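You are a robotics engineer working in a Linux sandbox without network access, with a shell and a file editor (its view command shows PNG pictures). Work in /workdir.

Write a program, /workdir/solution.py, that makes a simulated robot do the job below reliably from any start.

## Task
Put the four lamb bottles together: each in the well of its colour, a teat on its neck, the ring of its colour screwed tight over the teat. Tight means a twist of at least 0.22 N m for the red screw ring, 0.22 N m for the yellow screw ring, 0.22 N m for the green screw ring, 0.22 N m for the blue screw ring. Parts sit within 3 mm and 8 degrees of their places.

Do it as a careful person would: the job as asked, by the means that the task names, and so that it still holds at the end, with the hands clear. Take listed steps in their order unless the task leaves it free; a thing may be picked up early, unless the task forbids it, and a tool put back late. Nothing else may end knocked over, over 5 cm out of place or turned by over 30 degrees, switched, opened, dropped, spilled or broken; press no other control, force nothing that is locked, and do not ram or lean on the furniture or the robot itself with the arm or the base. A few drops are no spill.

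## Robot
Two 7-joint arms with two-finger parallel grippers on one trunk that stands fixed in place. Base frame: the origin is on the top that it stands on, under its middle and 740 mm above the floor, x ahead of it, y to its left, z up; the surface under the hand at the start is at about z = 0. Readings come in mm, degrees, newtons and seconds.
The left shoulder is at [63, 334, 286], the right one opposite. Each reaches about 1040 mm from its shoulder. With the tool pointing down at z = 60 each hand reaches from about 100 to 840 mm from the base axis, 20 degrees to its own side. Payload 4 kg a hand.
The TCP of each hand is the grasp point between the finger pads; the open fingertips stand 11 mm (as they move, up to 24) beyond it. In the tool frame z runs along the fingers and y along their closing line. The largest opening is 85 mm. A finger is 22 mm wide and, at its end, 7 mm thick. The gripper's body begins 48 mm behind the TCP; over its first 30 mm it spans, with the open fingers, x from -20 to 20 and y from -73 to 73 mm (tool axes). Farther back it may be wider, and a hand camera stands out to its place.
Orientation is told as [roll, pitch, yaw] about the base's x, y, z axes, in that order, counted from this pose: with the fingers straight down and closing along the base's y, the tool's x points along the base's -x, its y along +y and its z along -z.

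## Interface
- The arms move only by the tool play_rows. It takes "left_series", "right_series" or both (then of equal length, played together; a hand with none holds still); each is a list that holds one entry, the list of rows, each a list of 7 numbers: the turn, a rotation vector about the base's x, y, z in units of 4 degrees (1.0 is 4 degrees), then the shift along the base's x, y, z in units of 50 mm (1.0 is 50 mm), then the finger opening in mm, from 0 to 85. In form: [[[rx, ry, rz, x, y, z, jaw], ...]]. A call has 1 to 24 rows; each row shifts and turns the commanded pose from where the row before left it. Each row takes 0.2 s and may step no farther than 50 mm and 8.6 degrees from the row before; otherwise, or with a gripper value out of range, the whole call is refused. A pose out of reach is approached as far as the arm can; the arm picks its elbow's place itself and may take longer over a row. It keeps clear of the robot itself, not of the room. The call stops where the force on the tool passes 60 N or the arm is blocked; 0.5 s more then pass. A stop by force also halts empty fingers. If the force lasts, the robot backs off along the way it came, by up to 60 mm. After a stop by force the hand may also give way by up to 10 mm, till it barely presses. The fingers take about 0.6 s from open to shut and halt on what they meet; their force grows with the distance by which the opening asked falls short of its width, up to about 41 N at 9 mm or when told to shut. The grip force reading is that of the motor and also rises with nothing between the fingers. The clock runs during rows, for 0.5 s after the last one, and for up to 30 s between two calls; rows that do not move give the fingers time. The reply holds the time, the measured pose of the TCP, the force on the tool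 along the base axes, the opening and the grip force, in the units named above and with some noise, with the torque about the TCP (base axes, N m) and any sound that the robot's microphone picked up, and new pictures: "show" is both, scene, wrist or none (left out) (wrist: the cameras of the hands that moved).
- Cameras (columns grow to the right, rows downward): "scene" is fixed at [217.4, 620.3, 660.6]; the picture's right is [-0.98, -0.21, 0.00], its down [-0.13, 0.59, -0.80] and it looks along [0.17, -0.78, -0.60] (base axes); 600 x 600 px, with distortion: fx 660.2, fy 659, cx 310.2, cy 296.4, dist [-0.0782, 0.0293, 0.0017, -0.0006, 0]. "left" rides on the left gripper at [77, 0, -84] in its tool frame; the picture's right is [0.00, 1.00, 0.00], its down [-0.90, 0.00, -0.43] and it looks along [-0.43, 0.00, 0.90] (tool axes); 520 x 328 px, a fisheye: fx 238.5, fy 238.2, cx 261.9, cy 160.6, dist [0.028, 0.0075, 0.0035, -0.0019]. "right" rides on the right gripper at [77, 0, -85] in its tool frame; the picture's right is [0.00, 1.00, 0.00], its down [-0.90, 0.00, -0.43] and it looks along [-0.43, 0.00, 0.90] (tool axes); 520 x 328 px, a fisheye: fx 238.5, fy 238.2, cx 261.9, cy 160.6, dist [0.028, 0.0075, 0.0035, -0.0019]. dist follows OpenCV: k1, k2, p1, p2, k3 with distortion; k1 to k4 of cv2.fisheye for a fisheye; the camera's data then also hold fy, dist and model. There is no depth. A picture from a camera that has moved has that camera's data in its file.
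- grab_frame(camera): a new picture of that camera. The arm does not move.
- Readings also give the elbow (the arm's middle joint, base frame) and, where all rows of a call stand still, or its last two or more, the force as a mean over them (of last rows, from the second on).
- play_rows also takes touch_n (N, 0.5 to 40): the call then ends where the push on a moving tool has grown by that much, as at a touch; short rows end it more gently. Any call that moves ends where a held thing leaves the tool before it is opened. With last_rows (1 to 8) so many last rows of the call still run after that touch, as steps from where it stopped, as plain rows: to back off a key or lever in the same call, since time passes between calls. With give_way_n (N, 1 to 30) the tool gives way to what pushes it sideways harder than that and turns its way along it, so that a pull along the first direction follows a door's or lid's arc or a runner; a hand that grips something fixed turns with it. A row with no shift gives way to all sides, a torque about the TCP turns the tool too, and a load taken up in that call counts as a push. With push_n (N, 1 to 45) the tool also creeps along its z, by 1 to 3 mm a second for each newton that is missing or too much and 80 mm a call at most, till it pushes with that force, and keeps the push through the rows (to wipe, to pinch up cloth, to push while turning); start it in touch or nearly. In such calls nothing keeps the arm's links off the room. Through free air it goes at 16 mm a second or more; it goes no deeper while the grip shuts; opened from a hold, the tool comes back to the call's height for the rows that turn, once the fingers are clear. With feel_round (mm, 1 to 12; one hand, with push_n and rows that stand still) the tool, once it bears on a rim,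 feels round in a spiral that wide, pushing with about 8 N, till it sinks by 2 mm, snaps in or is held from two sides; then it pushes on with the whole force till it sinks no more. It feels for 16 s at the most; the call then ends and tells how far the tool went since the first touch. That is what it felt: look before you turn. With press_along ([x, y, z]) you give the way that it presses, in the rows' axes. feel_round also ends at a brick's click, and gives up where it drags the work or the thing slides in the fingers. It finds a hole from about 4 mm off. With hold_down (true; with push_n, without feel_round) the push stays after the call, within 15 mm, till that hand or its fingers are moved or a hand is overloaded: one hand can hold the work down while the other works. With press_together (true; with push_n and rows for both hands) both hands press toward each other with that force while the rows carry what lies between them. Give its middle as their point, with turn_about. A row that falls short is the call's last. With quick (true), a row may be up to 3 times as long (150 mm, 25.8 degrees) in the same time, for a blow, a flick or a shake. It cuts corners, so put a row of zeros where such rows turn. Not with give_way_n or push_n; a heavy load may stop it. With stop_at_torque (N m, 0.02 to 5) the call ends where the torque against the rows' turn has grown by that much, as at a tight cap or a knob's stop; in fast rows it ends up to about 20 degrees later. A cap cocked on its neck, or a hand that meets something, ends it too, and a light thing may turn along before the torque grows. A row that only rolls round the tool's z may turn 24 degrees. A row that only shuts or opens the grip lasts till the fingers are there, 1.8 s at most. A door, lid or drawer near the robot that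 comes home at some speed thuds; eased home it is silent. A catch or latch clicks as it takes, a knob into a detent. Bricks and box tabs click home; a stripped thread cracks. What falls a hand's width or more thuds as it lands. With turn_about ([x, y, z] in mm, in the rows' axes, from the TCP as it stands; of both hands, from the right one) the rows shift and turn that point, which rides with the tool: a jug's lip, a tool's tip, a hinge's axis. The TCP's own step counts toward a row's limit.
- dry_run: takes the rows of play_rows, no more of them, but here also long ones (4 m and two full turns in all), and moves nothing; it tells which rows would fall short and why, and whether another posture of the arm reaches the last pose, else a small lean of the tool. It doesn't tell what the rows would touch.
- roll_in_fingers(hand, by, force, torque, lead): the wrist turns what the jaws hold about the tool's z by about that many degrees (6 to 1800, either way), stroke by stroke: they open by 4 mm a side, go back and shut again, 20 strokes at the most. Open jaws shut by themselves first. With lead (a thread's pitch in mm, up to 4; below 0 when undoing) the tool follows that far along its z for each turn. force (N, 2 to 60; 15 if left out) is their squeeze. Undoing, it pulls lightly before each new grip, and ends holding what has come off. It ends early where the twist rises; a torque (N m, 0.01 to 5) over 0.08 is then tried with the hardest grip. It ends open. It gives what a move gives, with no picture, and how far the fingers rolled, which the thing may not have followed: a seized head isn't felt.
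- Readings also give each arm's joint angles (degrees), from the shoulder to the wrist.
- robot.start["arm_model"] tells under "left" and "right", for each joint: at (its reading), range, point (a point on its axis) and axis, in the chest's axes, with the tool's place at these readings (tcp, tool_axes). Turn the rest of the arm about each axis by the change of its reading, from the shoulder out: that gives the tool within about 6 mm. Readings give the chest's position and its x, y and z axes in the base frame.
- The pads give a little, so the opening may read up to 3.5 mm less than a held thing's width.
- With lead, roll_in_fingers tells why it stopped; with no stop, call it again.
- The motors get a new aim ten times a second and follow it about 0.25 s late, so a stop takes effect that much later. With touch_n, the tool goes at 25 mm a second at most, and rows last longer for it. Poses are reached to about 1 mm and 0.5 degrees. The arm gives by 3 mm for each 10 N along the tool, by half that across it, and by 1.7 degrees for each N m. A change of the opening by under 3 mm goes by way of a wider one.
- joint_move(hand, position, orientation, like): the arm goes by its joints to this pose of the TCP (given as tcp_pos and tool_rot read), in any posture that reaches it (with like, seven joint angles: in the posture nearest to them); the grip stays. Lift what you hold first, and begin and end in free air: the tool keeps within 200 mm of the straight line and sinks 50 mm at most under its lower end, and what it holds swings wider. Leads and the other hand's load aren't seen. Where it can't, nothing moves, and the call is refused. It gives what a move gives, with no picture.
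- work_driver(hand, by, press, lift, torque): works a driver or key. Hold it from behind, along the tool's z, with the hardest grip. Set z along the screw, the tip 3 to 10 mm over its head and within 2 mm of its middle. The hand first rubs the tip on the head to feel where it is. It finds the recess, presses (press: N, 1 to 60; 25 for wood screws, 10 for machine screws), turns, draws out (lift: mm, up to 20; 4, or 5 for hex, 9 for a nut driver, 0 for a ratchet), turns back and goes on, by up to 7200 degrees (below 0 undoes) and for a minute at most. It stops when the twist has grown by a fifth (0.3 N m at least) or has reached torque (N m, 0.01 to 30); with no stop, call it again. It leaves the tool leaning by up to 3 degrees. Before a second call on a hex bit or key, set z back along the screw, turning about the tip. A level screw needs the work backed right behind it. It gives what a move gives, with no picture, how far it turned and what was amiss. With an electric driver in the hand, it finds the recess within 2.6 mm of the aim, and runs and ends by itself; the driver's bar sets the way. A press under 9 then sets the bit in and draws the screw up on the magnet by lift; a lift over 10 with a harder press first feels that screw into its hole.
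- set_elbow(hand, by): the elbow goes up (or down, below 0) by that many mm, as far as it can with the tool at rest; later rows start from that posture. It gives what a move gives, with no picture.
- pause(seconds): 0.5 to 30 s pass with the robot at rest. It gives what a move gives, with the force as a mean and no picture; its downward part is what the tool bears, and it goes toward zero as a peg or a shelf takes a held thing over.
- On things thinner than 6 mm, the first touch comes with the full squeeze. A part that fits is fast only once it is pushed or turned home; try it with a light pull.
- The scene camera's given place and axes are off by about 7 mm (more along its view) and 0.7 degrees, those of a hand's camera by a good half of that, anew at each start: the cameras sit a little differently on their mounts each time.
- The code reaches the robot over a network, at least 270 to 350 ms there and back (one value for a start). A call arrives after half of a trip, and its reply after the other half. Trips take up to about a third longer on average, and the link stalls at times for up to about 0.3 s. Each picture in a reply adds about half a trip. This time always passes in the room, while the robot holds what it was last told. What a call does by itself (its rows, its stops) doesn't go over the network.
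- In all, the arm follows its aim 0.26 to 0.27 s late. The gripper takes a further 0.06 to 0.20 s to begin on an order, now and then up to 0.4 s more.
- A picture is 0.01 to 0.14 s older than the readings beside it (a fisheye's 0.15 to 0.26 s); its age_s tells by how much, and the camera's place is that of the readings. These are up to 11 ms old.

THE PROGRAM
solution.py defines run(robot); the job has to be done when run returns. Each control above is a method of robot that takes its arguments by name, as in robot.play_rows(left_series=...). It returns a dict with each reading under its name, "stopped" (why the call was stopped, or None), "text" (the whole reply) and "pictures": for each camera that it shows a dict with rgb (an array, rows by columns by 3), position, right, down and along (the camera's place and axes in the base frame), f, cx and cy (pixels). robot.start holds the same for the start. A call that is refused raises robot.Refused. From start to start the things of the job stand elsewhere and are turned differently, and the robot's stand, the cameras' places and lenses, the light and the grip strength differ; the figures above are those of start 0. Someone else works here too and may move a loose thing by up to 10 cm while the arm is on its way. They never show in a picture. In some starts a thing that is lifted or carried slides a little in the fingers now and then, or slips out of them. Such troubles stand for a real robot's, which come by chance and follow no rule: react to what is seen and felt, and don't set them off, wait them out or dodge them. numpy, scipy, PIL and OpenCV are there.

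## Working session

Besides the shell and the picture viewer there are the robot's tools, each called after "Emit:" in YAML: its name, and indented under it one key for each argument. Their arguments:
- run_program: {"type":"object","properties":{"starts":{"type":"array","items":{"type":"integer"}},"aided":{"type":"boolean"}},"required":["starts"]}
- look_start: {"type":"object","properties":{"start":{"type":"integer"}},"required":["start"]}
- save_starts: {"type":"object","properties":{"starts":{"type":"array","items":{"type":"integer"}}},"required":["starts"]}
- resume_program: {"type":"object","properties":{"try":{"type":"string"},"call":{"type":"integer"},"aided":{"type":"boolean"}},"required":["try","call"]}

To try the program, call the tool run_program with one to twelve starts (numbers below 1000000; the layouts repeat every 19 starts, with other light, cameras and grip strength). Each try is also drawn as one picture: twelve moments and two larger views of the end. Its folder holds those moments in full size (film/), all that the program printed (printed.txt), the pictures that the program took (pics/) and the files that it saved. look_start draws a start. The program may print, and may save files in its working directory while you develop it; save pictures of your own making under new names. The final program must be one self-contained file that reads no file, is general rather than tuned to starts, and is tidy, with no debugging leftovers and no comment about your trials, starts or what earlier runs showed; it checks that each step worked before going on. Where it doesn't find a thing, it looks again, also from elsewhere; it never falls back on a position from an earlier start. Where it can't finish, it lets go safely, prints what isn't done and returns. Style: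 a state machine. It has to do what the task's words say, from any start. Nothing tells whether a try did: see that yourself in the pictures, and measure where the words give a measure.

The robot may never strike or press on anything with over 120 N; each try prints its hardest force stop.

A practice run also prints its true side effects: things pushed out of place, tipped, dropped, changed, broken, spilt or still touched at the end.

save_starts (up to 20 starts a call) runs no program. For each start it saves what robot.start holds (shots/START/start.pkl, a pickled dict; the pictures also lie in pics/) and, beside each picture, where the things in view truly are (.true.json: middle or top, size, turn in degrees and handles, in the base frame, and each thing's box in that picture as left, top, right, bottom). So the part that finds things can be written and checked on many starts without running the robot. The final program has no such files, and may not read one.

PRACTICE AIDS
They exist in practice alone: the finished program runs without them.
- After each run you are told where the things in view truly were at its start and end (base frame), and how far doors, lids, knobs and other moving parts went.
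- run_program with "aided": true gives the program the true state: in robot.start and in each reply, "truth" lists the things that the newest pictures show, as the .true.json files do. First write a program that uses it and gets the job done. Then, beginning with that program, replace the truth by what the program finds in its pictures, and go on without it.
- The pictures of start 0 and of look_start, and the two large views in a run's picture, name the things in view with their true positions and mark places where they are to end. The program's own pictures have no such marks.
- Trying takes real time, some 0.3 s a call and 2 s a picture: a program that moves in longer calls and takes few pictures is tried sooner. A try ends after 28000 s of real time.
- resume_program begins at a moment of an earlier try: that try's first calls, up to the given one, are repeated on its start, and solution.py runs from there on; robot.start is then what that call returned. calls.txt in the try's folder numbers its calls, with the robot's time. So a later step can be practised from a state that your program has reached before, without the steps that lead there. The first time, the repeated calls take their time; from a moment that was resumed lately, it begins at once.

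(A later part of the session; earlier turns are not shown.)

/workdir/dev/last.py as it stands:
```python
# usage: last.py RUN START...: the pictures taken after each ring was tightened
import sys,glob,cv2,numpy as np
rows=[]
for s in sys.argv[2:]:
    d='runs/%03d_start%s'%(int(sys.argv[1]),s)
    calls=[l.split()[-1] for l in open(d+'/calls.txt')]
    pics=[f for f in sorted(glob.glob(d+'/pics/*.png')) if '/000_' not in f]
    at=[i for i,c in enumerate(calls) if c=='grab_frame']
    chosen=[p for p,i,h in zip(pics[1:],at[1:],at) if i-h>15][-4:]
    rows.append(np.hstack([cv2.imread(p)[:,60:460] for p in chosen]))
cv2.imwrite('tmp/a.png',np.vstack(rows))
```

Emit:
run_program:
  starts: [84,85,86,87,88,89,90,91,92,93,94,95]

```text
start 84: the program ran to its end; ended at 817 s after 348 calls; force stops 0; side effects: none; picture: runs/030_start84/film.png
truly, at the start (base frame, mm): red bottle middle [294.0, 253.0, 64.0], turned -112.0 degrees; rubber teat middle [439.0, -176.0, 27.0], turned 19.0 degrees; yellow bottle middle [91.0, 209.0, 64.0], turned 70.0 degrees; rubber teat middle [466.0, -257.0, 27.0], turned 163.0 degrees; green bottle middle [349.0, 59.0, 64.0], turned 68.0 degrees; rubber teat middle [124.0, -72.0, 27.0], turned 157.0 degrees; blue bottle middle [114.0, 8.0, 64.0], turned 50.0 degrees; rubber teat middle [106.0, -154.0, 27.0], turned -171.0 degrees; red screw ring middle [279.0, -367.0, 9.0], turned 121.0 degrees; yellow screw ring middle [124.0, -220.0, 9.0], turned 44.0 degrees; green screw ring middle [368.0, -38.0, 9.0], turned 25.0 degrees; blue screw ring middle [374.0, -430.0, 9.0], turned 68.0 degrees; bottle leaflet middle [623.0, -160.0, 133.0], turned -91.0 degrees
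truly, at the end (base frame, mm): red bottle middle [265.0, 27.0, 74.0], turned -94.0 degrees; rubber teat middle [264.0, -149.0, 159.0], turned 17.0 degrees; yellow bottle middle [265.0, -61.0, 74.0], turned -93.0 degrees; rubber teat middle [265.0, -237.0, 159.0], turned 160.0 degrees; green bottle middle [265.0, -149.0, 74.0], turned 87.0 degrees; rubber teat middle [265.0, -60.0, 159.0], turned 106.0 degrees; blue bottle middle [265.0, -237.0, 74.0], turned -4.0 degrees; rubber teat middle [265.0, 27.0, 159.0], turned -149.0 degrees; red screw ring middle [265.0, 27.0, 134.0], turned 140.0 degrees; yellow screw ring middle [265.0, -61.0, 134.0], turned 45.0 degrees; green screw ring middle [265.0, -149.0, 134.0], turned -2.0 degrees; blue screw ring middle [265.0, -237.0, 134.0], turned 84.0 degrees; new cartridge middle [265.0, 525.0, 40.0], turned -90.0 degrees; clogged cartridge middle [400.0, 545.0, 40.0], turned -90.0 degrees
Done at the red well, with a twist of 0.32 N m.
Done at the yellow well, with a twist of 0.37 N m.
Done at the green well, with a twist of 0.37 N m.
Done at the blue well, with a twist of 0.39 N m.

start 85: the program ran to its end; ended at 766 s after 331 calls; force stops 0; side effects: none; picture: runs/030_start85/film.png
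truly, at the start (base frame, mm): red bottle middle [424.0, 147.0, 64.0], turned -7.0 degrees; rubber teat middle [97.0, -469.0, 27.0], turned 176.0 degrees; yellow bottle middle [217.0, 209.0, 64.0], turned -86.0 degrees; rubber teat middle [183.0, -83.0, 27.0], turned -29.0 degrees; green bottle middle [418.0, -3.0, 64.0], turned -155.0 degrees; rubber teat middle [283.0, -349.0, 27.0], turned 123.0 degrees; blue bottle middle [89.0, 59.0, 64.0], turned 108.0 degrees; rubber teat middle [439.0, -358.0, 27.0], turned 69.0 degrees; red screw ring middle [269.0, -431.0, 9.0], turned -86.0 degrees; yellow screw ring middle [105.0, -149.0, 9.0], turned -81.0 degrees; green screw ring middle [400.0, -259.0, 9.0], turned -79.0 degrees; blue screw ring middle [408.0, -107.0, 9.0], turned 19.0 degrees; bottle leaflet middle [576.0, -27.0, 133.0], turned -92.0 degrees; scrap tray middle [370.0, 410.0, 15.0], turned -90.0 degrees
truly, at the end (base frame, mm): red bottle middle [265.0, 27.0, 74.0], turned -3.0 degrees; rubber teat middle [264.0, -61.0, 159.0], turned -175.0 degrees; yellow bottle middle [265.0, -61.0, 74.0], turned 176.0 degrees; rubber teat middle [265.0, 27.0, 159.0], turned -18.0 degrees; green bottle middle [265.0, -149.0, 74.0], turned 177.0 degrees; rubber teat middle [265.0, -148.0, 159.0], turned 75.0 degrees; blue bottle middle [265.0, -237.0, 74.0], turned -4.0 degrees; rubber teat middle [266.0, -237.0, 159.0], turned 123.0 degrees; red screw ring middle [265.0, 27.0, 134.0], turned -147.0 degrees; yellow screw ring middle [265.0, -61.0, 134.0], turned -60.0 degrees; green screw ring middle [265.0, -149.0, 134.0], turned -79.0 degrees; blue screw ring middle [265.0, -237.0, 134.0], turned 21.0 degrees; new cartridge middle [265.0, 525.0, 40.0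], turned -90.0 degrees; clogged cartridge middle [400.0, 545.0, 40.0], turned -90.0 degrees
Done at the red well, with a twist of 0.43 N m.
Done at the yellow well, with a twist of 0.67 N m.
Done at the green well, with a twist of 0.52 N m.
Done at the blue well, with a twist of 0.31 N m.

start 86: the program ran to its end; ended at 790 s after 329 calls; force stops 0; side effects: none; picture: runs/030_start86/film.png
truly, at the start (base frame, mm): red bottle middle [174.0, -264.0, 64.0], turned 53.0 degrees; rubber teat middle [353.0, -239.0, 27.0], turned -149.0 degrees; yellow bottle middle [112.0, 47.0, 64.0], turned 61.0 degrees; rubber teat middle [154.0, -606.0, 27.0], turned 127.0 degrees; green bottle middle [144.0, -122.0, 64.0], turned -26.0 degrees; rubber teat middle [136.0, -437.0, 27.0], turned 131.0 degrees; blue bottle middle [475.0, 20.0, 64.0], turned 61.0 degrees; rubber teat middle [156.0, -763.0, 27.0], turned 145.0 degrees; red screw ring middle [169.0, -513.0, 9.0], turned 118.0 degrees; yellow screw ring middle [376.0, -508.0, 9.0], turned 69.0 degrees; green screw ring middle [397.0, -398.0, 9.0], turned 112.0 degrees; blue screw ring middle [310.0, -721.0, 9.0], turned 107.0 degrees; bottle leaflet middle [566.0, -251.0, 133.0], turned -86.0 degrees; folded green t-shirt middle [-196.0, -708.0, 31.0], turned -179.0 degrees; folded green t-shirt middle [-192.0, -700.0, 10.0], turned 179.0 degrees; scrap tray middle [370.0, 210.0, 15.0], turned -90.0 degrees
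truly, at the end (base frame, mm): red bottle middle [265.0, -173.0, 74.0], turned 86.0 degrees; rubber teat middle [264.0, -261.0, 159.0], turned -149.0 degrees; yellow bottle middle [265.0, -261.0, 74.0], turned -3.0 degrees; rubber teat middle [265.0, -349.0, 159.0], turned -147.0 degrees; green bottle middle [265.0, -349.0, 74.0], turned -94.0 degrees; rubber teat middle [265.0, -173.0, 159.0], turned 127.0 degrees; blue bottle middle [265.0, -437.0, 74.0], turned -4.0 degrees; rubber teat middle [266.0, -436.0, 159.0], turned 172.0 degrees; red screw ring middle [265.0, -173.0, 134.0], turned 130.0 degrees; yellow screw ring middle [265.0, -261.0, 134.0], turned 71.0 degrees; green screw ring middle [265.0, -349.0, 134.0], turned 117.0 degrees; blue screw ring middle [265.0, -437.0, 134.0], turned 108.0 degrees; steel screen middle [370.0, 645.0, 62.0], turned -90.0 degrees; blue filter bell middle [380.0, 765.0, 74.0], turned -90.0 degrees; new cartridge middle [265.0, 325.0, 40.0], turned -90.0 degrees
Done at the red well, with a twist of 0.63 N m.
Done at the yellow well, with a twist of 0.35 N m.
Done at the green well, with a twist of 0.45 N m.
Done at the blue well, with a twist of 0.40 N m.

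start 87: the program ran to its end; ended at 793 s after 341 calls; force stops 0; side effects: none; picture: runs/030_start87/film.png
truly, at the start (base frame, mm): red bottle middle [103.0, 67.0, 64.0], turned 41.0 degrees; rubber teat middle [346.0, -209.0, 27.0], turned 159.0 degrees; yellow bottle middle [325.0, 86.0, 64.0], turned -98.0 degrees; rubber teat middle [243.0, -312.0, 27.0], turned -65.0 degrees; green bottle middle [264.0, 340.0, 64.0], turned 37.0 degrees; rubber teat middle [339.0, -39.0, 27.0], turned -92.0 degrees; blue bottle middle [288.0, 178.0, 64.0], turned 165.0 degrees; rubber teat middle [102.0, -128.0, 27.0], turned 85.0 degrees; red screw ring middle [72.0, -445.0, 9.0], turned 23.0 degrees; yellow screw ring middle [336.0, -101.0, 9.0], turned -125.0 degrees; green screw ring middle [359.0, -318.0, 9.0], turned -101.0 degrees; blue screw ring middle [-48.0, -247.0, 9.0], turned -102.0 degrees; bottle leaflet middle [502.0, 21.0, 133.0], turned -95.0 degrees
truly, at the end (base frame, mm): red bottle middle [215.0, 77.0, 74.0], turned 88.0 degrees; rubber teat middle [215.0, -98.0, 159.0], turned 172.0 degrees; yellow bottle middle [215.0, -11.0, 74.0], turned 177.0 degrees; rubber teat middle [215.0, -187.0, 159.0], turned -85.0 degrees; green bottle middle [215.0, -99.0, 74.0], turned 86.0 degrees; rubber teat middle [215.0, -11.0, 159.0], turned -94.0 degrees; blue bottle middle [215.0, -187.0, 74.0], turned 87.0 degrees; rubber teat middle [215.0, 76.0, 159.0], turned 83.0 degrees; red screw ring middle [215.0, 77.0, 134.0], turned 84.0 degrees; yellow screw ring middle [215.0, -11.0, 134.0], turned -156.0 degrees; green screw ring middle [215.0, -99.0, 134.0], turned -106.0 degrees; blue screw ring middle [215.0, -187.0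, 134.0], turned -73.0 degrees; new cartridge middle [215.0, 575.0, 40.0], turned -90.0 degrees; clogged cartridge middle [350.0, 595.0, 40.0], turned -90.0 degrees; scrap tray middle [320.0, 460.0, 15.0], turned -90.0 degrees
Done at the red well, with a twist of 0.56 N m.
Done at the yellow well, with a twist of 0.60 N m.
Done at the green well, with a twist of 0.61 N m.
Done at the blue well, with a twist of 0.48 N m.

start 88: the program ran to its end; ended at 848 s after 352 calls; force stops 0; side effects: none; picture: runs/030_start88/film.png
truly, at the start (base frame, mm): red bottle middle [69.0, -195.0, 64.0], turned -16.0 degrees; rubber teat middle [68.0, -640.0, 27.0], turned 43.0 degrees; yellow bottle middle [368.0, -179.0, 64.0], turned 155.0 degrees; rubber teat middle [252.0, -578.0, 27.0], turned -101.0 degrees; green bottle middle [205.0, -81.0, 64.0], turned 28.0 degrees; rubber teat middle [185.0, -586.0, 27.0], turned 166.0 degrees; blue bottle middle [361.0, -22.0, 64.0], turned 48.0 degrees; rubber teat middle [395.0, -607.0, 27.0], turned -64.0 degrees; red screw ring middle [354.0, -450.0, 9.0], turned 117.0 degrees; yellow screw ring middle [376.0, -281.0, 9.0], turned 109.0 degrees; green screw ring middle [350.0, -370.0, 9.0], turned 11.0 degrees; blue screw ring middle [308.0, -694.0, 9.0], turned 114.0 degrees; bottle leaflet middle [547.0, -367.0, 133.0], turned -95.0 degrees; scrap tray middle [320.0, 160.0, 15.0], turned -90.0 degrees
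truly, at the end (base frame, mm): red bottle middle [215.0, -223.0, 74.0], turned -3.0 degrees; rubber teat middle [215.0, -311.0, 159.0], turned 58.0 degrees; yellow bottle middle [215.0, -311.0, 74.0], turned 177.0 degrees; rubber teat middle [215.0, -400.0, 159.0], turned -103.0 degrees; green bottle middle [215.0, -399.0, 74.0], turned -3.0 degrees; rubber teat middle [215.0, -223.0, 159.0], turned 178.0 degrees; blue bottle middle [215.0, -487.0, 74.0], turned -3.0 degrees; rubber teat middle [215.0, -487.0, 159.0], turned -105.0 degrees; red screw ring middle [215.0, -223.0, 134.0], turned 104.0 degrees; yellow screw ring middle [215.0, -311.0, 134.0], turned 94.0 degrees; green screw ring middle [215.0, -399.0, 134.0], turned -32.0 degrees; blue screw ring middle [215.0, -487.0, 134.0], turned 86.0 degrees
Done at the red well, with a twist of 0.32 N m.
Done at the yellow well, with a twist of 0.40 N m.
Done at the green well, with a twist of 0.33 N m.
Done at the blue well, with a twist of 0.35 N m.

start 89: the program ran to its end; ended at 776 s after 337 calls; force stops 0; side effects: none; picture: runs/030_start89/film.png
truly, at the start (base frame, mm): red bottle middle [304.0, 231.0, 64.0], turned 84.0 degrees; rubber teat middle [127.0, -238.0, 27.0], turned -78.0 degrees; yellow bottle middle [414.0, 16.0, 64.0], turned 45.0 degrees; rubber teat middle [394.0, -415.0, 27.0], turned -154.0 degrees; green bottle middle [283.0, 331.0, 64.0], turned 135.0 degrees; rubber teat middle [164.0, -15.0, 27.0], turned 179.0 degrees; blue bottle middle [105.0, 186.0, 64.0], turned -104.0 degrees; rubber teat middle [141.0, -185.0, 27.0], turned 179.0 degrees; red screw ring middle [395.0, -477.0, 9.0], turned 162.0 degrees; yellow screw ring middle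 [385.0, -175.0, 9.0], turned 138.0 degrees; green screw ring middle [213.0, -393.0, 9.0], turned -158.0 degrees; blue screw ring middle [343.0, -269.0, 9.0], turned 32.0 degrees; bottle leaflet middle [582.0, -139.0, 133.0], turned -92.0 degrees
truly, at the end (base frame, mm): red bottle middle [265.0, 77.0, 74.0], turned 87.0 degrees; rubber teat middle [265.0, 77.0, 159.0], turned -52.0 degrees; yellow bottle middle [265.0, -11.0, 74.0], turned 87.0 degrees; rubber teat middle [265.0, -187.0, 159.0], turned -140.0 degrees; green bottle middle [265.0, -99.0, 74.0], turned 177.0 degrees; rubber teat middle [265.0, -99.0, 159.0], turned 129.0 degrees; blue bottle middle [265.0, -187.0, 74.0], turned 177.0 degrees; rubber teat middle [264.0, -10.0, 159.0], turned -157.0 degrees; red screw ring middle [265.0, 77.0, 134.0], turned -46.0 degrees; yellow screw ring middle [265.0, -11.0, 134.0], turned 121.0 degrees; green screw ring middle [265.0, -99.0, 134.0], turned 172.0 degrees; blue screw ring middle [265.0, -187.0, 134.0], turned 23.0 degrees; new cartridge middle [265.0, 575.0, 40.0], turned -90.0 degrees; clogged cartridge middle [400.0, 595.0, 40.0], turned -90.0 degrees; scrap tray middle [370.0, 460.0, 15.0], turned -90.0 degrees
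Setback: the green ring is not where it was seen.
Done at the red well, with a twist of 0.39 N m.
Done at the yellow well, with a twist of 0.45 N m.
Done at the green well, with a twist of 0.47 N m.
Done at the blue well, with a twist of 0.36 N m.

start 90: the program ran to its end; ended at 818 s after 382 calls; force stops 0; side effects: none; picture: runs/030_start90/film.png
truly, at the start (base frame, mm): red bottle middle [764.0, 503.0, 64.0], turned 154.0 degrees; rubber teat middle [206.0, 249.0, 27.0], turned -180.0 degrees; yellow bottle middle [535.0, 586.0, 64.0], turned 41.0 degrees; rubber teat middle [279.0, 445.0, 27.0], turned 20.0 degrees; green bottle middle [727.0, 588.0, 64.0], turned 92.0 degrees; rubber teat middle [387.0, 72.0, 27.0], turned 161.0 degrees; blue bottle middle [617.0, 790.0, 64.0], turned -157.0 degrees; rubber teat middle [564.0, 318.0, 27.0], turned -156.0 degrees; red screw ring middle [408.0, 188.0, 9.0], turned 27.0 degrees; yellow screw ring middle [406.0, -23.0, 9.0], turned 37.0 degrees; green screw ring middle [235.0, 135.0, 9.0], turned 87.0 degrees; blue screw ring middle [471.0, 238.0, 9.0], turned -44.0 degrees; bottle leaflet middle [671.0, 154.0, 133.0], turned -135.0 degrees
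truly, at the end (base frame, mm): red bottle middle [560.0, 468.0, 74.0], turned 131.0 degrees; rubber teat middle [560.0, 468.0, 159.0], turned 145.0 degrees; yellow bottle middle [498.0, 406.0, 74.0], turned 42.0 degrees; rubber teat middle [435.0, 343.0, 159.0], turned 0.0 degrees; green bottle middle [436.0, 344.0, 74.0], turned 132.0 degrees; rubber teat middle [373.0, 281.0, 159.0], turned -159.0 degrees; blue bottle middle [373.0, 281.0, 74.0], turned -138.0 degrees; rubber teat middle [498.0, 406.0, 159.0], turned -134.0 degrees; red screw ring middle [560.0, 468.0, 134.0], turned 89.0 degrees; yellow screw ring middle [498.0, 406.0, 134.0], turned 32.0 degrees; green screw ring middle [436.0, 344.0, 134.0], turned 166.0 degrees; blue screw ring middle [373.0, 281.0, 134.0], turned -42.0 degrees
Setback: the rubber teat is not where it was seen.
Setback: the left hand fell short: stopped in row 4 (left hand): the held thing left the tool; the commanded pose is now the measured one.
Done at the red well, with a twist of 0.38 N m.
Done at the yellow well, with a twist of 0.38 N m.
Done at the green well, with a twist of 0.42 N m.
Done at the blue well, with a twist of 0.30 N m.

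start 91: the program ran to its end; ended at 763 s after 331 calls; force stops 0; side effects: none; picture: runs/030_start91/film.png
truly, at the start (base frame, mm): red bottle middle [391.0, -218.0, 64.0], turned 74.0 degrees; rubber teat middle [159.0, -312.0, 27.0], turned -27.0 degrees; yellow bottle middle [144.0, -16.0, 64.0], turned -158.0 degrees; rubber teat middle [273.0, -511.0, 27.0], turned 7.0 degrees; green bottle middle [386.0, -95.0, 64.0], turned 15.0 degrees; rubber teat middle [175.0, -492.0, 27.0], turned 116.0 degrees; blue bottle middle [245.0, 231.0, 64.0], turned 17.0 degrees; rubber teat middle [459.0, -423.0, 27.0], turned 136.0 degrees; red screw ring middle [408.0, -300.0, 9.0], turned 28.0 degrees; yellow screw ring middle [145.0, -139.0, 9.0], turned 78.0 degrees; green screw ring middle [304.0, -426.0, 9.0], turned -12.0 degrees; blue screw ring middle [178.0, -212.0, 9.0], turned -122.0 degrees; bottle leaflet middle [616.0, -225.0, 133.0], turned -84.0 degrees
truly, at the end (base frame, mm): red bottle middle [265.0, -23.0, 74.0], turned 177.0 degrees; rubber teat middle [265.0, -22.0, 159.0], turned -62.0 degrees; yellow bottle middle [265.0, -111.0, 74.0], turned 177.0 degrees; rubber teat middle [264.0, -286.0, 159.0], turned 16.0 degrees; green bottle middle [265.0, -199.0, 74.0], turned -4.0 degrees; rubber teat middle [265.0, -111.0, 159.0], turned 110.0 degrees; blue bottle middle [265.0, -287.0, 74.0], turned -93.0 degrees; rubber teat middle [265.0, -199.0, 159.0], turned 157.0 degrees; red screw ring middle [265.0, -23.0, 134.0], turned 1.0 degrees; yellow screw ring middle [265.0, -111.0, 134.0], turned 95.0 degrees; green screw ring middle [265.0, -199.0, 134.0], turned 63.0 degrees; blue screw ring middle [265.0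, -287.0, 134.0], turned -86.0 degrees; new cartridge middle [265.0, 475.0, 40.0], turned -90.0 degrees; clogged cartridge middle [400.0, 495.0, 40.0], turned -90.0 degrees; red end cap middle [255.0, 790.0, 11.0], turned -90.0 degrees; steel screen middle [370.0, 795.0, 62.0], turned -90.0 degrees
Setback: the rubber teat is not where it was seen.
Done at the red well, with a twist of 0.34 N m.
Done at the yellow well, with a twist of 0.34 N m.
Done at the green well, with a twist of 0.30 N m.
Done at the blue well, with a twist of 0.32 N m.

start 92: the program ran to its end; ended at 726 s after 326 calls; force stops 0; side effects: none; picture: runs/030_start92/film.png
truly, at the start (base frame, mm): red bottle middle [620.0, -282.0, 64.0], turned 145.0 degrees; rubber teat middle [99.0, -212.0, 27.0], turned 12.0 degrees; yellow bottle middle [391.0, -388.0, 64.0], turned 29.0 degrees; rubber teat middle [456.0, -129.0, 27.0], turned 112.0 degrees; green bottle middle [497.0, -559.0, 64.0], turned 0.0 degrees; rubber teat middle [391.0, -18.0, 27.0], turned -86.0 degrees; blue bottle middle [713.0, -512.0, 64.0], turned 110.0 degrees; rubber teat middle [279.0, -142.0, 27.0], turned 98.0 degrees; red screw ring middle [137.0, -269.0, 9.0], turned 67.0 degrees; yellow screw ring middle [204.0, -180.0, 9.0], turned -48.0 degrees; green screw ring middle [195.0, 28.0, 9.0], turned 40.0 degrees; blue screw ring middle [290.0, -322.0, 9.0], turned 17.0 degrees; bottle leaflet middle [260.0, -587.0, 133.0], turned 139.0 degrees
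truly, at the end (base frame, mm): red bottle middle [539.0, -418.0, 74.0], turned 131.0 degrees; rubber teat middle [539.0, -418.0, 159.0], turned 21.0 degrees; yellow bottle middle [477.0, -356.0, 74.0], turned 42.0 degrees; rubber teat middle [414.0, -294.0, 159.0], turned 111.0 degrees; green bottle middle [414.0, -294.0, 74.0], turned -48.0 degrees; rubber teat middle [352.0, -231.0, 159.0], turned -132.0 degrees; blue bottle middle [352.0, -231.0, 74.0], turned 133.0 degrees; rubber teat middle [477.0, -356.0, 159.0], turned 94.0 degrees; red screw ring middle [539.0, -418.0, 134.0], turned -85.0 degrees; yellow screw ring middle [477.0, -356.0, 134.0], turned -20.0 degrees; green screw ring middle [414.0, -294.0, 134.0], turned -97.0 degrees; blue screw ring middle [352.0, -231.0, 134.0], turned 9.0 degrees; bottle leaflet middle [260.0, -587.0, 133.0], turned 139.0 degrees
Done at the red well, with a twist of 0.30 N m.
Done at the yellow well, with a twist of 0.38 N m.
Done at the green well, with a twist of 0.39 N m.
Done at the blue well, with a twist of 0.52 N m.

start 93: the program ran to its end; ended at 836 s after 349 calls; force stops 0; side effects: none; picture: runs/030_start93/film.png
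truly, at the start (base frame, mm): red bottle middle [385.0, -133.0, 64.0], turned 22.0 degrees; rubber teat middle [295.0, -930.0, 27.0], turned 12.0 degrees; yellow bottle middle [165.0, -207.0, 64.0], turned 104.0 degrees; rubber teat middle [56.0, -639.0, 27.0], turned 165.0 degrees; green bottle middle [232.0, -119.0, 64.0], turned 10.0 degrees; rubber teat middle [386.0, -484.0, 27.0], turned 157.0 degrees; blue bottle middle [348.0, -270.0, 64.0], turned 72.0 degrees; rubber teat middle [329.0, -498.0, 27.0], turned 74.0 degrees; red screw ring middle [327.0, -726.0, 9.0], turned -29.0 degrees; yellow screw ring middle [339.0, -397.0, 9.0], turned 114.0 degrees; green screw ring middle [95.0, -500.0, 9.0], turned -46.0 degrees; blue screw ring middle [32.0, -803.0, 9.0], turned 67.0 degrees; bottle leaflet middle [539.0, -408.0, 133.0], turned -91.0 degrees; scrap tray middle [320.0, 60.0, 15.0], turned -90.0 degrees; clogged cartridge middle [350.0, 195.0, 40.0], turned -90.0 degrees
truly, at the end (base frame, mm): red bottle middle [215.0, -323.0, 74.0], turned -3.0 degrees; rubber teat middle [214.0, -323.0, 159.0], turned 55.0 degrees; yellow bottle middle [215.0, -411.0, 74.0], turned 87.0 degrees; rubber teat middle [215.0, -411.0, 159.0], turned 177.0 degrees; green bottle middle [215.0, -499.0, 74.0], turned -94.0 degrees; rubber teat middle [215.0, -498.0, 159.0], turned 98.0 degrees; blue bottle middle [215.0, -587.0, 74.0], turned -4.0 degrees; rubber teat middle [215.0, -587.0, 159.0], turned 24.0 degrees; red screw ring middle [215.0, -323.0, 134.0], turned -16.0 degrees; yellow screw ring middle [215.0, -411.0, 134.0], turned 117.0 degrees; green screw ring middle [215.0, -499.0, 134.0], turned -49.0 degrees; blue screw ring middle [215.0, -587.0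, 134.0], turned 114.0 degrees; red end cap middle [205.0, 490.0, 11.0], turned -90.0 degrees
Setback: the rubber teat is not where it was seen.
Done at the red well, with a twist of 0.56 N m.
Done at the yellow well, with a twist of 0.30 N m.
Done at the green well, with a twist of 0.62 N m.
Done at the blue well, with a twist of 0.40 N m.

start 94: the program ran to its end; ended at 1058 s after 444 calls; force stops 0; side effects: none; picture: runs/030_start94/film.png
truly, at the start (base frame, mm): red bottle middle [375.0, -33.0, 64.0], turned -54.0 degrees; rubber teat middle [428.0, -500.0, 27.0], turned -86.0 degrees; yellow bottle middle [135.0, 5.0, 64.0], turned 11.0 degrees; rubber teat middle [192.0, -540.0, 27.0], turned 25.0 degrees; green bottle middle [437.0, 162.0, 64.0], turned 136.0 degrees; rubber teat middle [163.0, -231.0, 27.0], turned -164.0 degrees; blue bottle middle [128.0, 153.0, 64.0], turned -69.0 degrees; rubber teat middle [374.0, -150.0, 27.0], turned 172.0 degrees; red screw ring middle [387.0, -555.0, 9.0], turned 96.0 degrees; yellow screw ring middle [316.0, -492.0, 9.0], turned -59.0 degrees; green screw ring middle [372.0, -263.0, 9.0], turned 172.0 degrees; blue screw ring middle [178.0, -444.0, 9.0], turned -93.0 degrees; bottle leaflet middle [605.0, -213.0, 133.0], turned -88.0 degrees
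truly, at the end (base frame, mm): red bottle middle [265.0, -73.0, 74.0], turned -92.0 degrees; rubber teat middle [265.0, -249.0, 159.0], turned -57.0 degrees; yellow bottle middle [265.0, -161.0, 74.0], turned -94.0 degrees; rubber teat middle [265.0, -337.0, 159.0], turned 113.0 degrees; green bottle middle [265.0, -249.0, 74.0], turned 87.0 degrees; rubber teat middle [264.0, -161.0, 159.0], turned -151.0 degrees; blue bottle middle [265.0, -337.0, 74.0], turned 177.0 degrees; rubber teat middle [264.0, -74.0, 159.0], turned -173.0 degrees; yellow screw ring middle [265.0, -161.0, 134.0], turned 18.0 degrees; green screw ring middle [265.0, -249.0, 134.0], turned 140.0 degrees; blue screw ring middle [265.0, -337.0, 134.0], turned -105.0 degrees; steel screen middle [370.0, 745.0, 62.0], turned -90.0 degrees; clogged cartridge middle [400.0, 445.0, 40.0], turned -90.0 degrees
Setback: the left hand fell short: stopped in row 7 (left hand): the held thing left the tool; the commanded pose is now the measured one.
Setback: the left hand fell short: stopped in row 7 (left hand): the held thing left the tool; the commanded pose is now the measured one.
Setback: the blue bottle does not go into its place.
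Setback: the blue bottle needs another grip.
Setback: the red bottle needs another grip.
Setback: the rubber teat is not where it was seen.
Done at the red well, with a twist of 0.33 N m.
Done at the yellow well, with a twist of 0.34 N m.
Done at the green well, with a twist of 0.46 N m.
Done at the blue well, with a twist of 0.32 N m.

start 95: the program ran to its end; ended at 755 s after 334 calls; force stops 0; side effects: none; picture: runs/030_start95/film.png
truly, at the start (base frame, mm): red bottle middle [413.0, -45.0, 64.0], turned -77.0 degrees; rubber teat middle [413.0, -133.0, 27.0], turned 61.0 degrees; yellow bottle middle [133.0, 25.0, 64.0], turned -98.0 degrees; rubber teat middle [433.0, -385.0, 27.0], turned -82.0 degrees; green bottle middle [326.0, 213.0, 64.0], turned -129.0 degrees; rubber teat middle [244.0, -410.0, 27.0], turned 179.0 degrees; blue bottle middle [412.0, 54.0, 64.0], turned -79.0 degrees; rubber teat middle [142.0, -326.0, 27.0], turned 175.0 degrees; red screw ring middle [351.0, -307.0, 9.0], turned -141.0 degrees; yellow screw ring middle [365.0, -402.0, 9.0], turned 108.0 degrees; green screw ring middle [167.0, -404.0, 9.0], turned -136.0 degrees; blue screw ring middle [61.0, -128.0, 9.0], turned -151.0 degrees; bottle leaflet middle [602.0, -126.0, 133.0], turned -99.0 degrees
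truly, at the end (base frame, mm): red bottle middle [265.0, 77.0, 74.0], turned -93.0 degrees; rubber teat middle [264.0, -99.0, 159.0], turned 85.0 degrees; yellow bottle middle [265.0, -11.0, 74.0], turned -93.0 degrees; rubber teat middle [265.0, -186.0, 159.0], turned -9.0 degrees; green bottle middle [265.0, -99.0, 74.0], turned 177.0 degrees; rubber teat middle [264.0, -11.0, 159.0], turned 175.0 degrees; blue bottle middle [265.0, -187.0, 74.0], turned -93.0 degrees; rubber teat middle [265.0, 77.0, 159.0], turned 140.0 degrees; red screw ring middle [265.0, 77.0, 134.0], turned -174.0 degrees; yellow screw ring middle [265.0, -11.0, 134.0], turned 120.0 degrees; green screw ring middle [265.0, -99.0, 134.0], turned -132.0 degrees; blue screw ring middle [265.0, -187.0, 134.0], turned -119.0 degrees; new cartridge middle [265.0, 575.0, 40.0], turned -90.0 degrees; clogged cartridge middle [400.0, 595.0, 40.0], turned -90.0 degrees; scrap tray middle [370.0, 460.0, 15.0], turned -90.0 degrees
Done at the red well, with a twist of 0.44 N m.
Done at the yellow well, with a twist of 0.59 N m.
Done at the green well, with a twist of 0.32 N m.
Done at the blue well, with a twist of 0.34 N m.
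```

```bash
cd /workdir; python3 dev/last.py 30 94; cp tmp/a.png tmp/b.png; python3 - <<'E'
import glob,cv2,numpy as np
rows=[]
for r,s,idx in ((30,94,(2,3,4,5,6)),(30,90,(3,4,5,6,7)),(28,75,(2,3,4,5,6)),(28,78,(3,4,5,6,7)),(28,72,(6,7,8,9,10))):
    f=sorted(glob.glob(f'runs/{r:03d}_start{s}/film/*'))
    row=[]
    for i in idx:
        im=cv2.imread(f[i]); h,w=im.shape[:2]; m=min(h,w); im=cv2.resize(im[(h-m)//2:(h+m)//2,(w-m)//2:(w+m)//2],(380,380),interpolation=cv2.INTER_AREA)
        cv2.putText(im,f'{s} '+f[i].split('_')[-1][:-4],(4,18),0,.6,(0,255,255),2); row.append(im)
    rows.append(np.hstack(row))
cv2.imwrite('tmp/c.png',np.vstack(rows))
E
cmp solution.py tmp/final_028.py && cmp solution.py runs/030_start95/solution.py && echo final-unchanged
```

```text
final-unchanged
```

View /workdir/tmp/b.png

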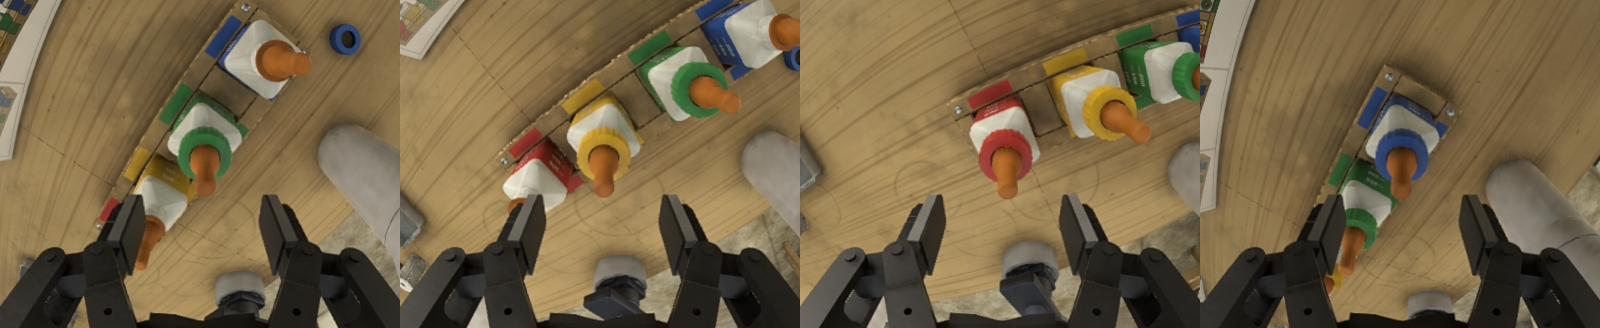

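View /workdir/tmp/c.png

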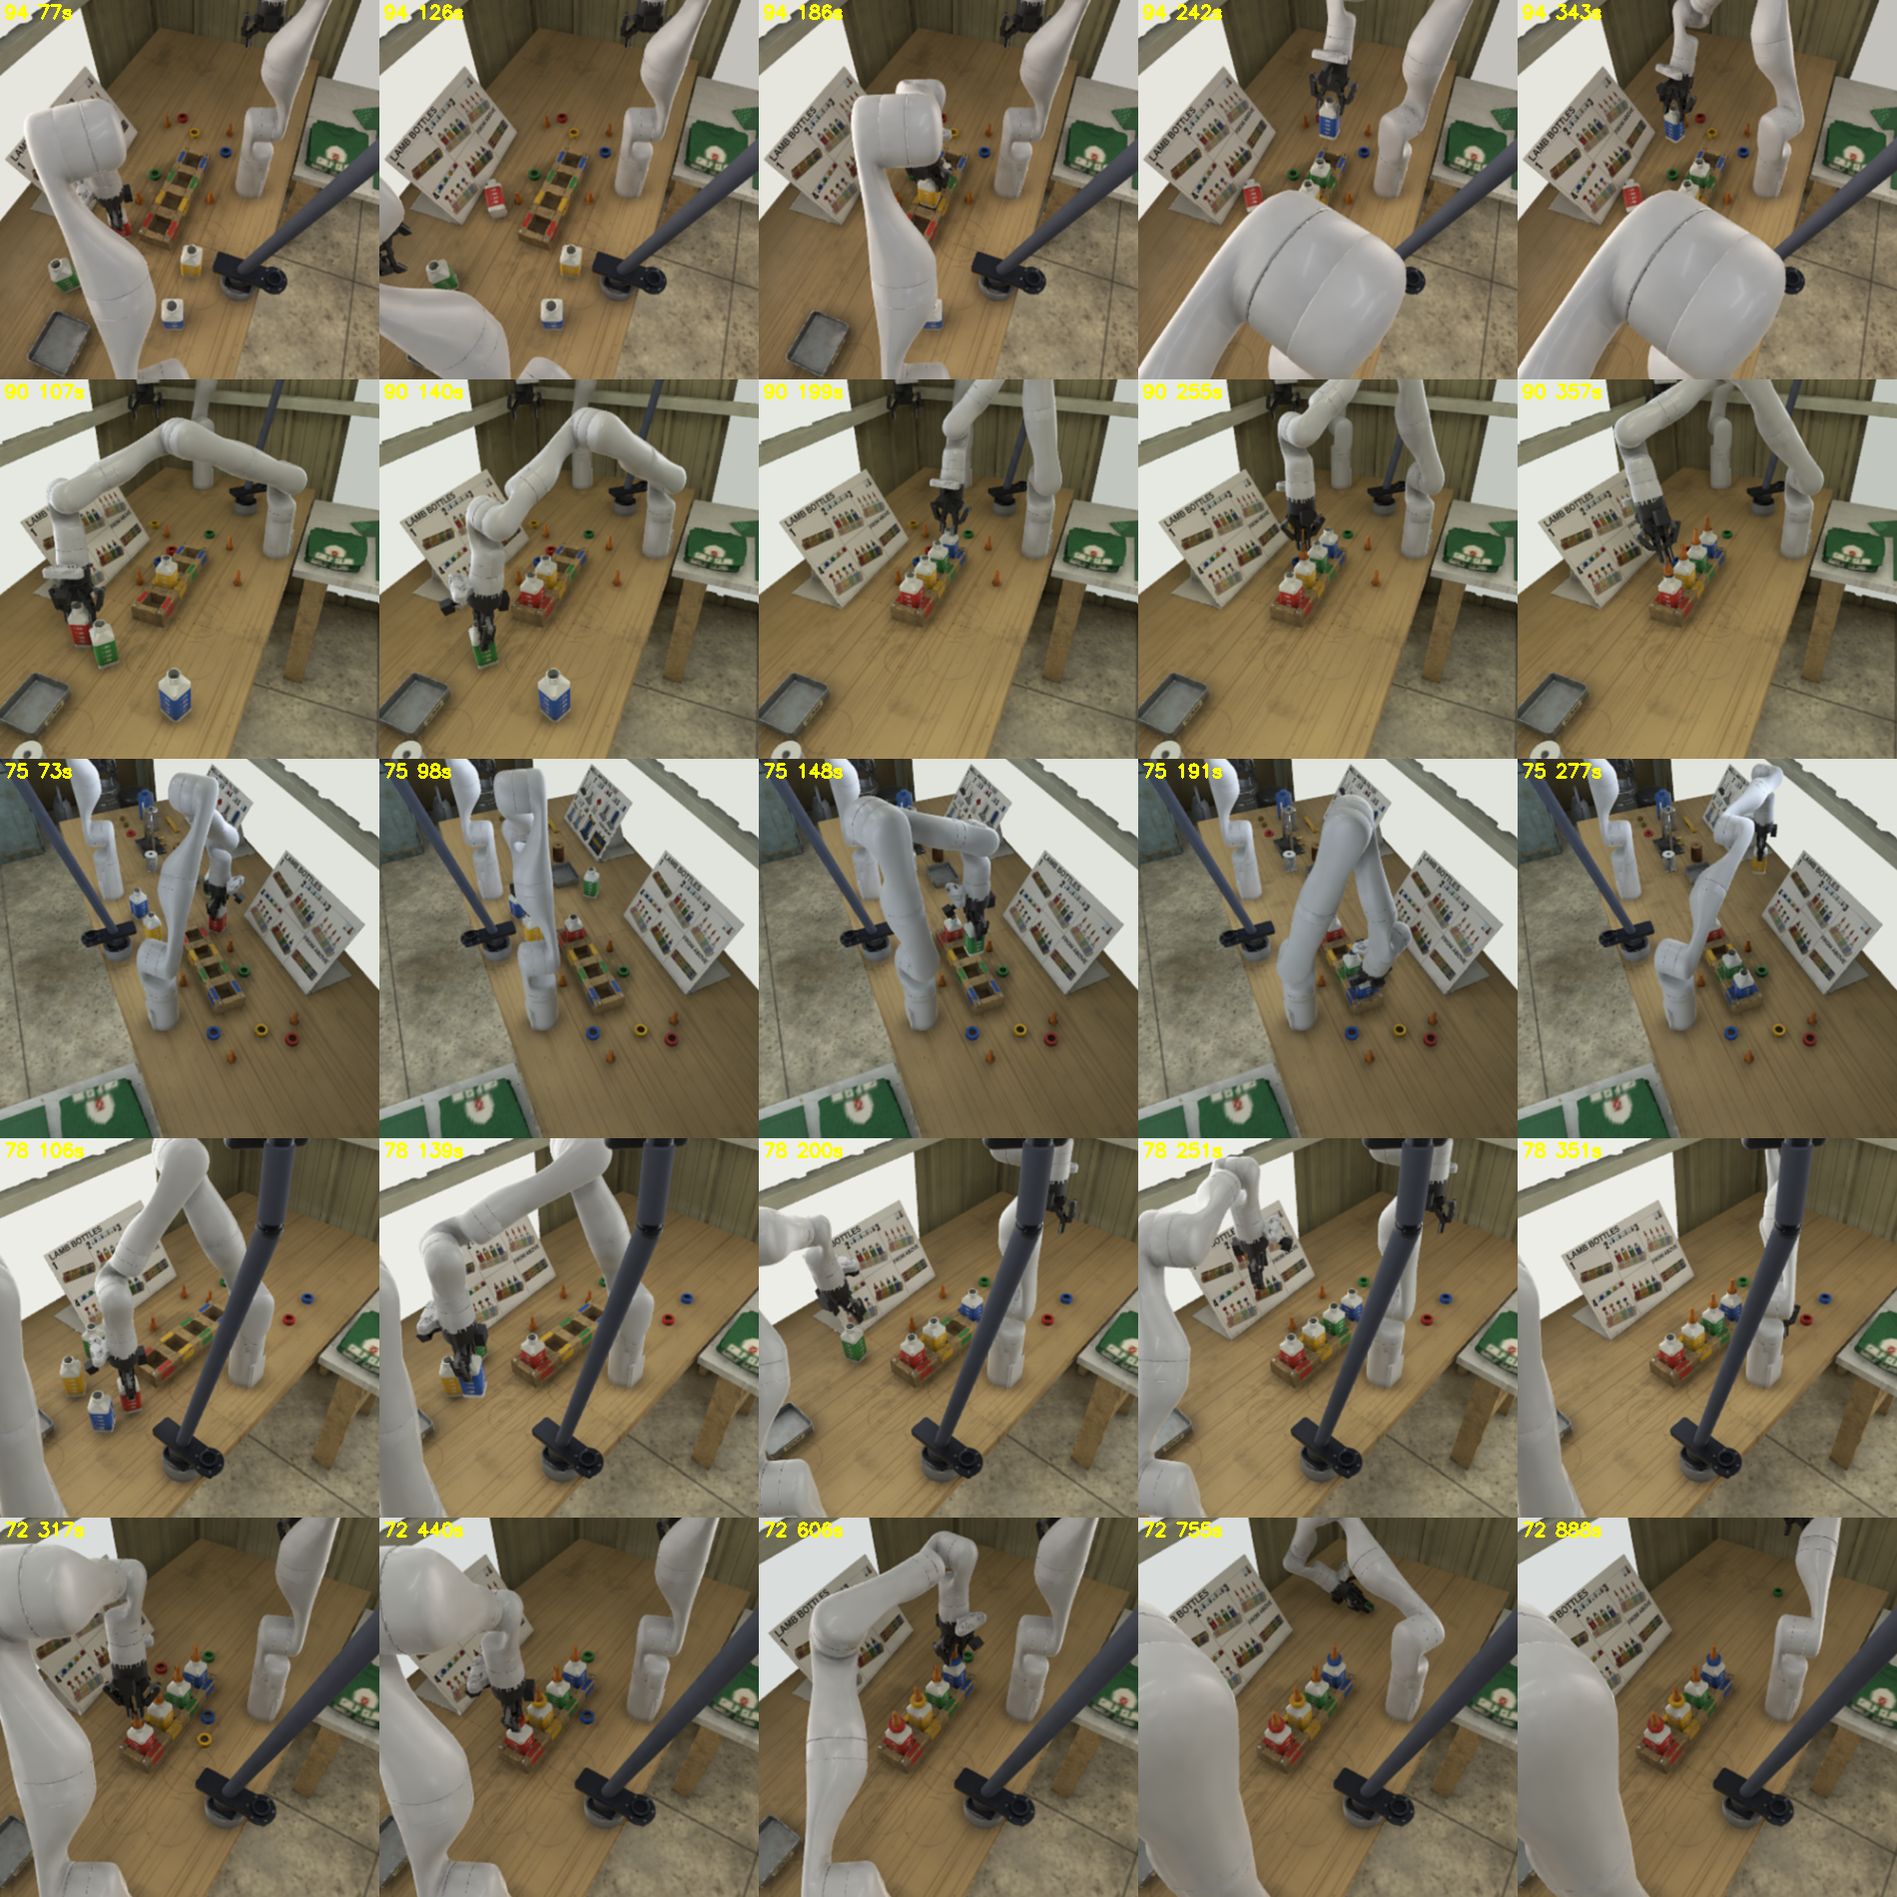

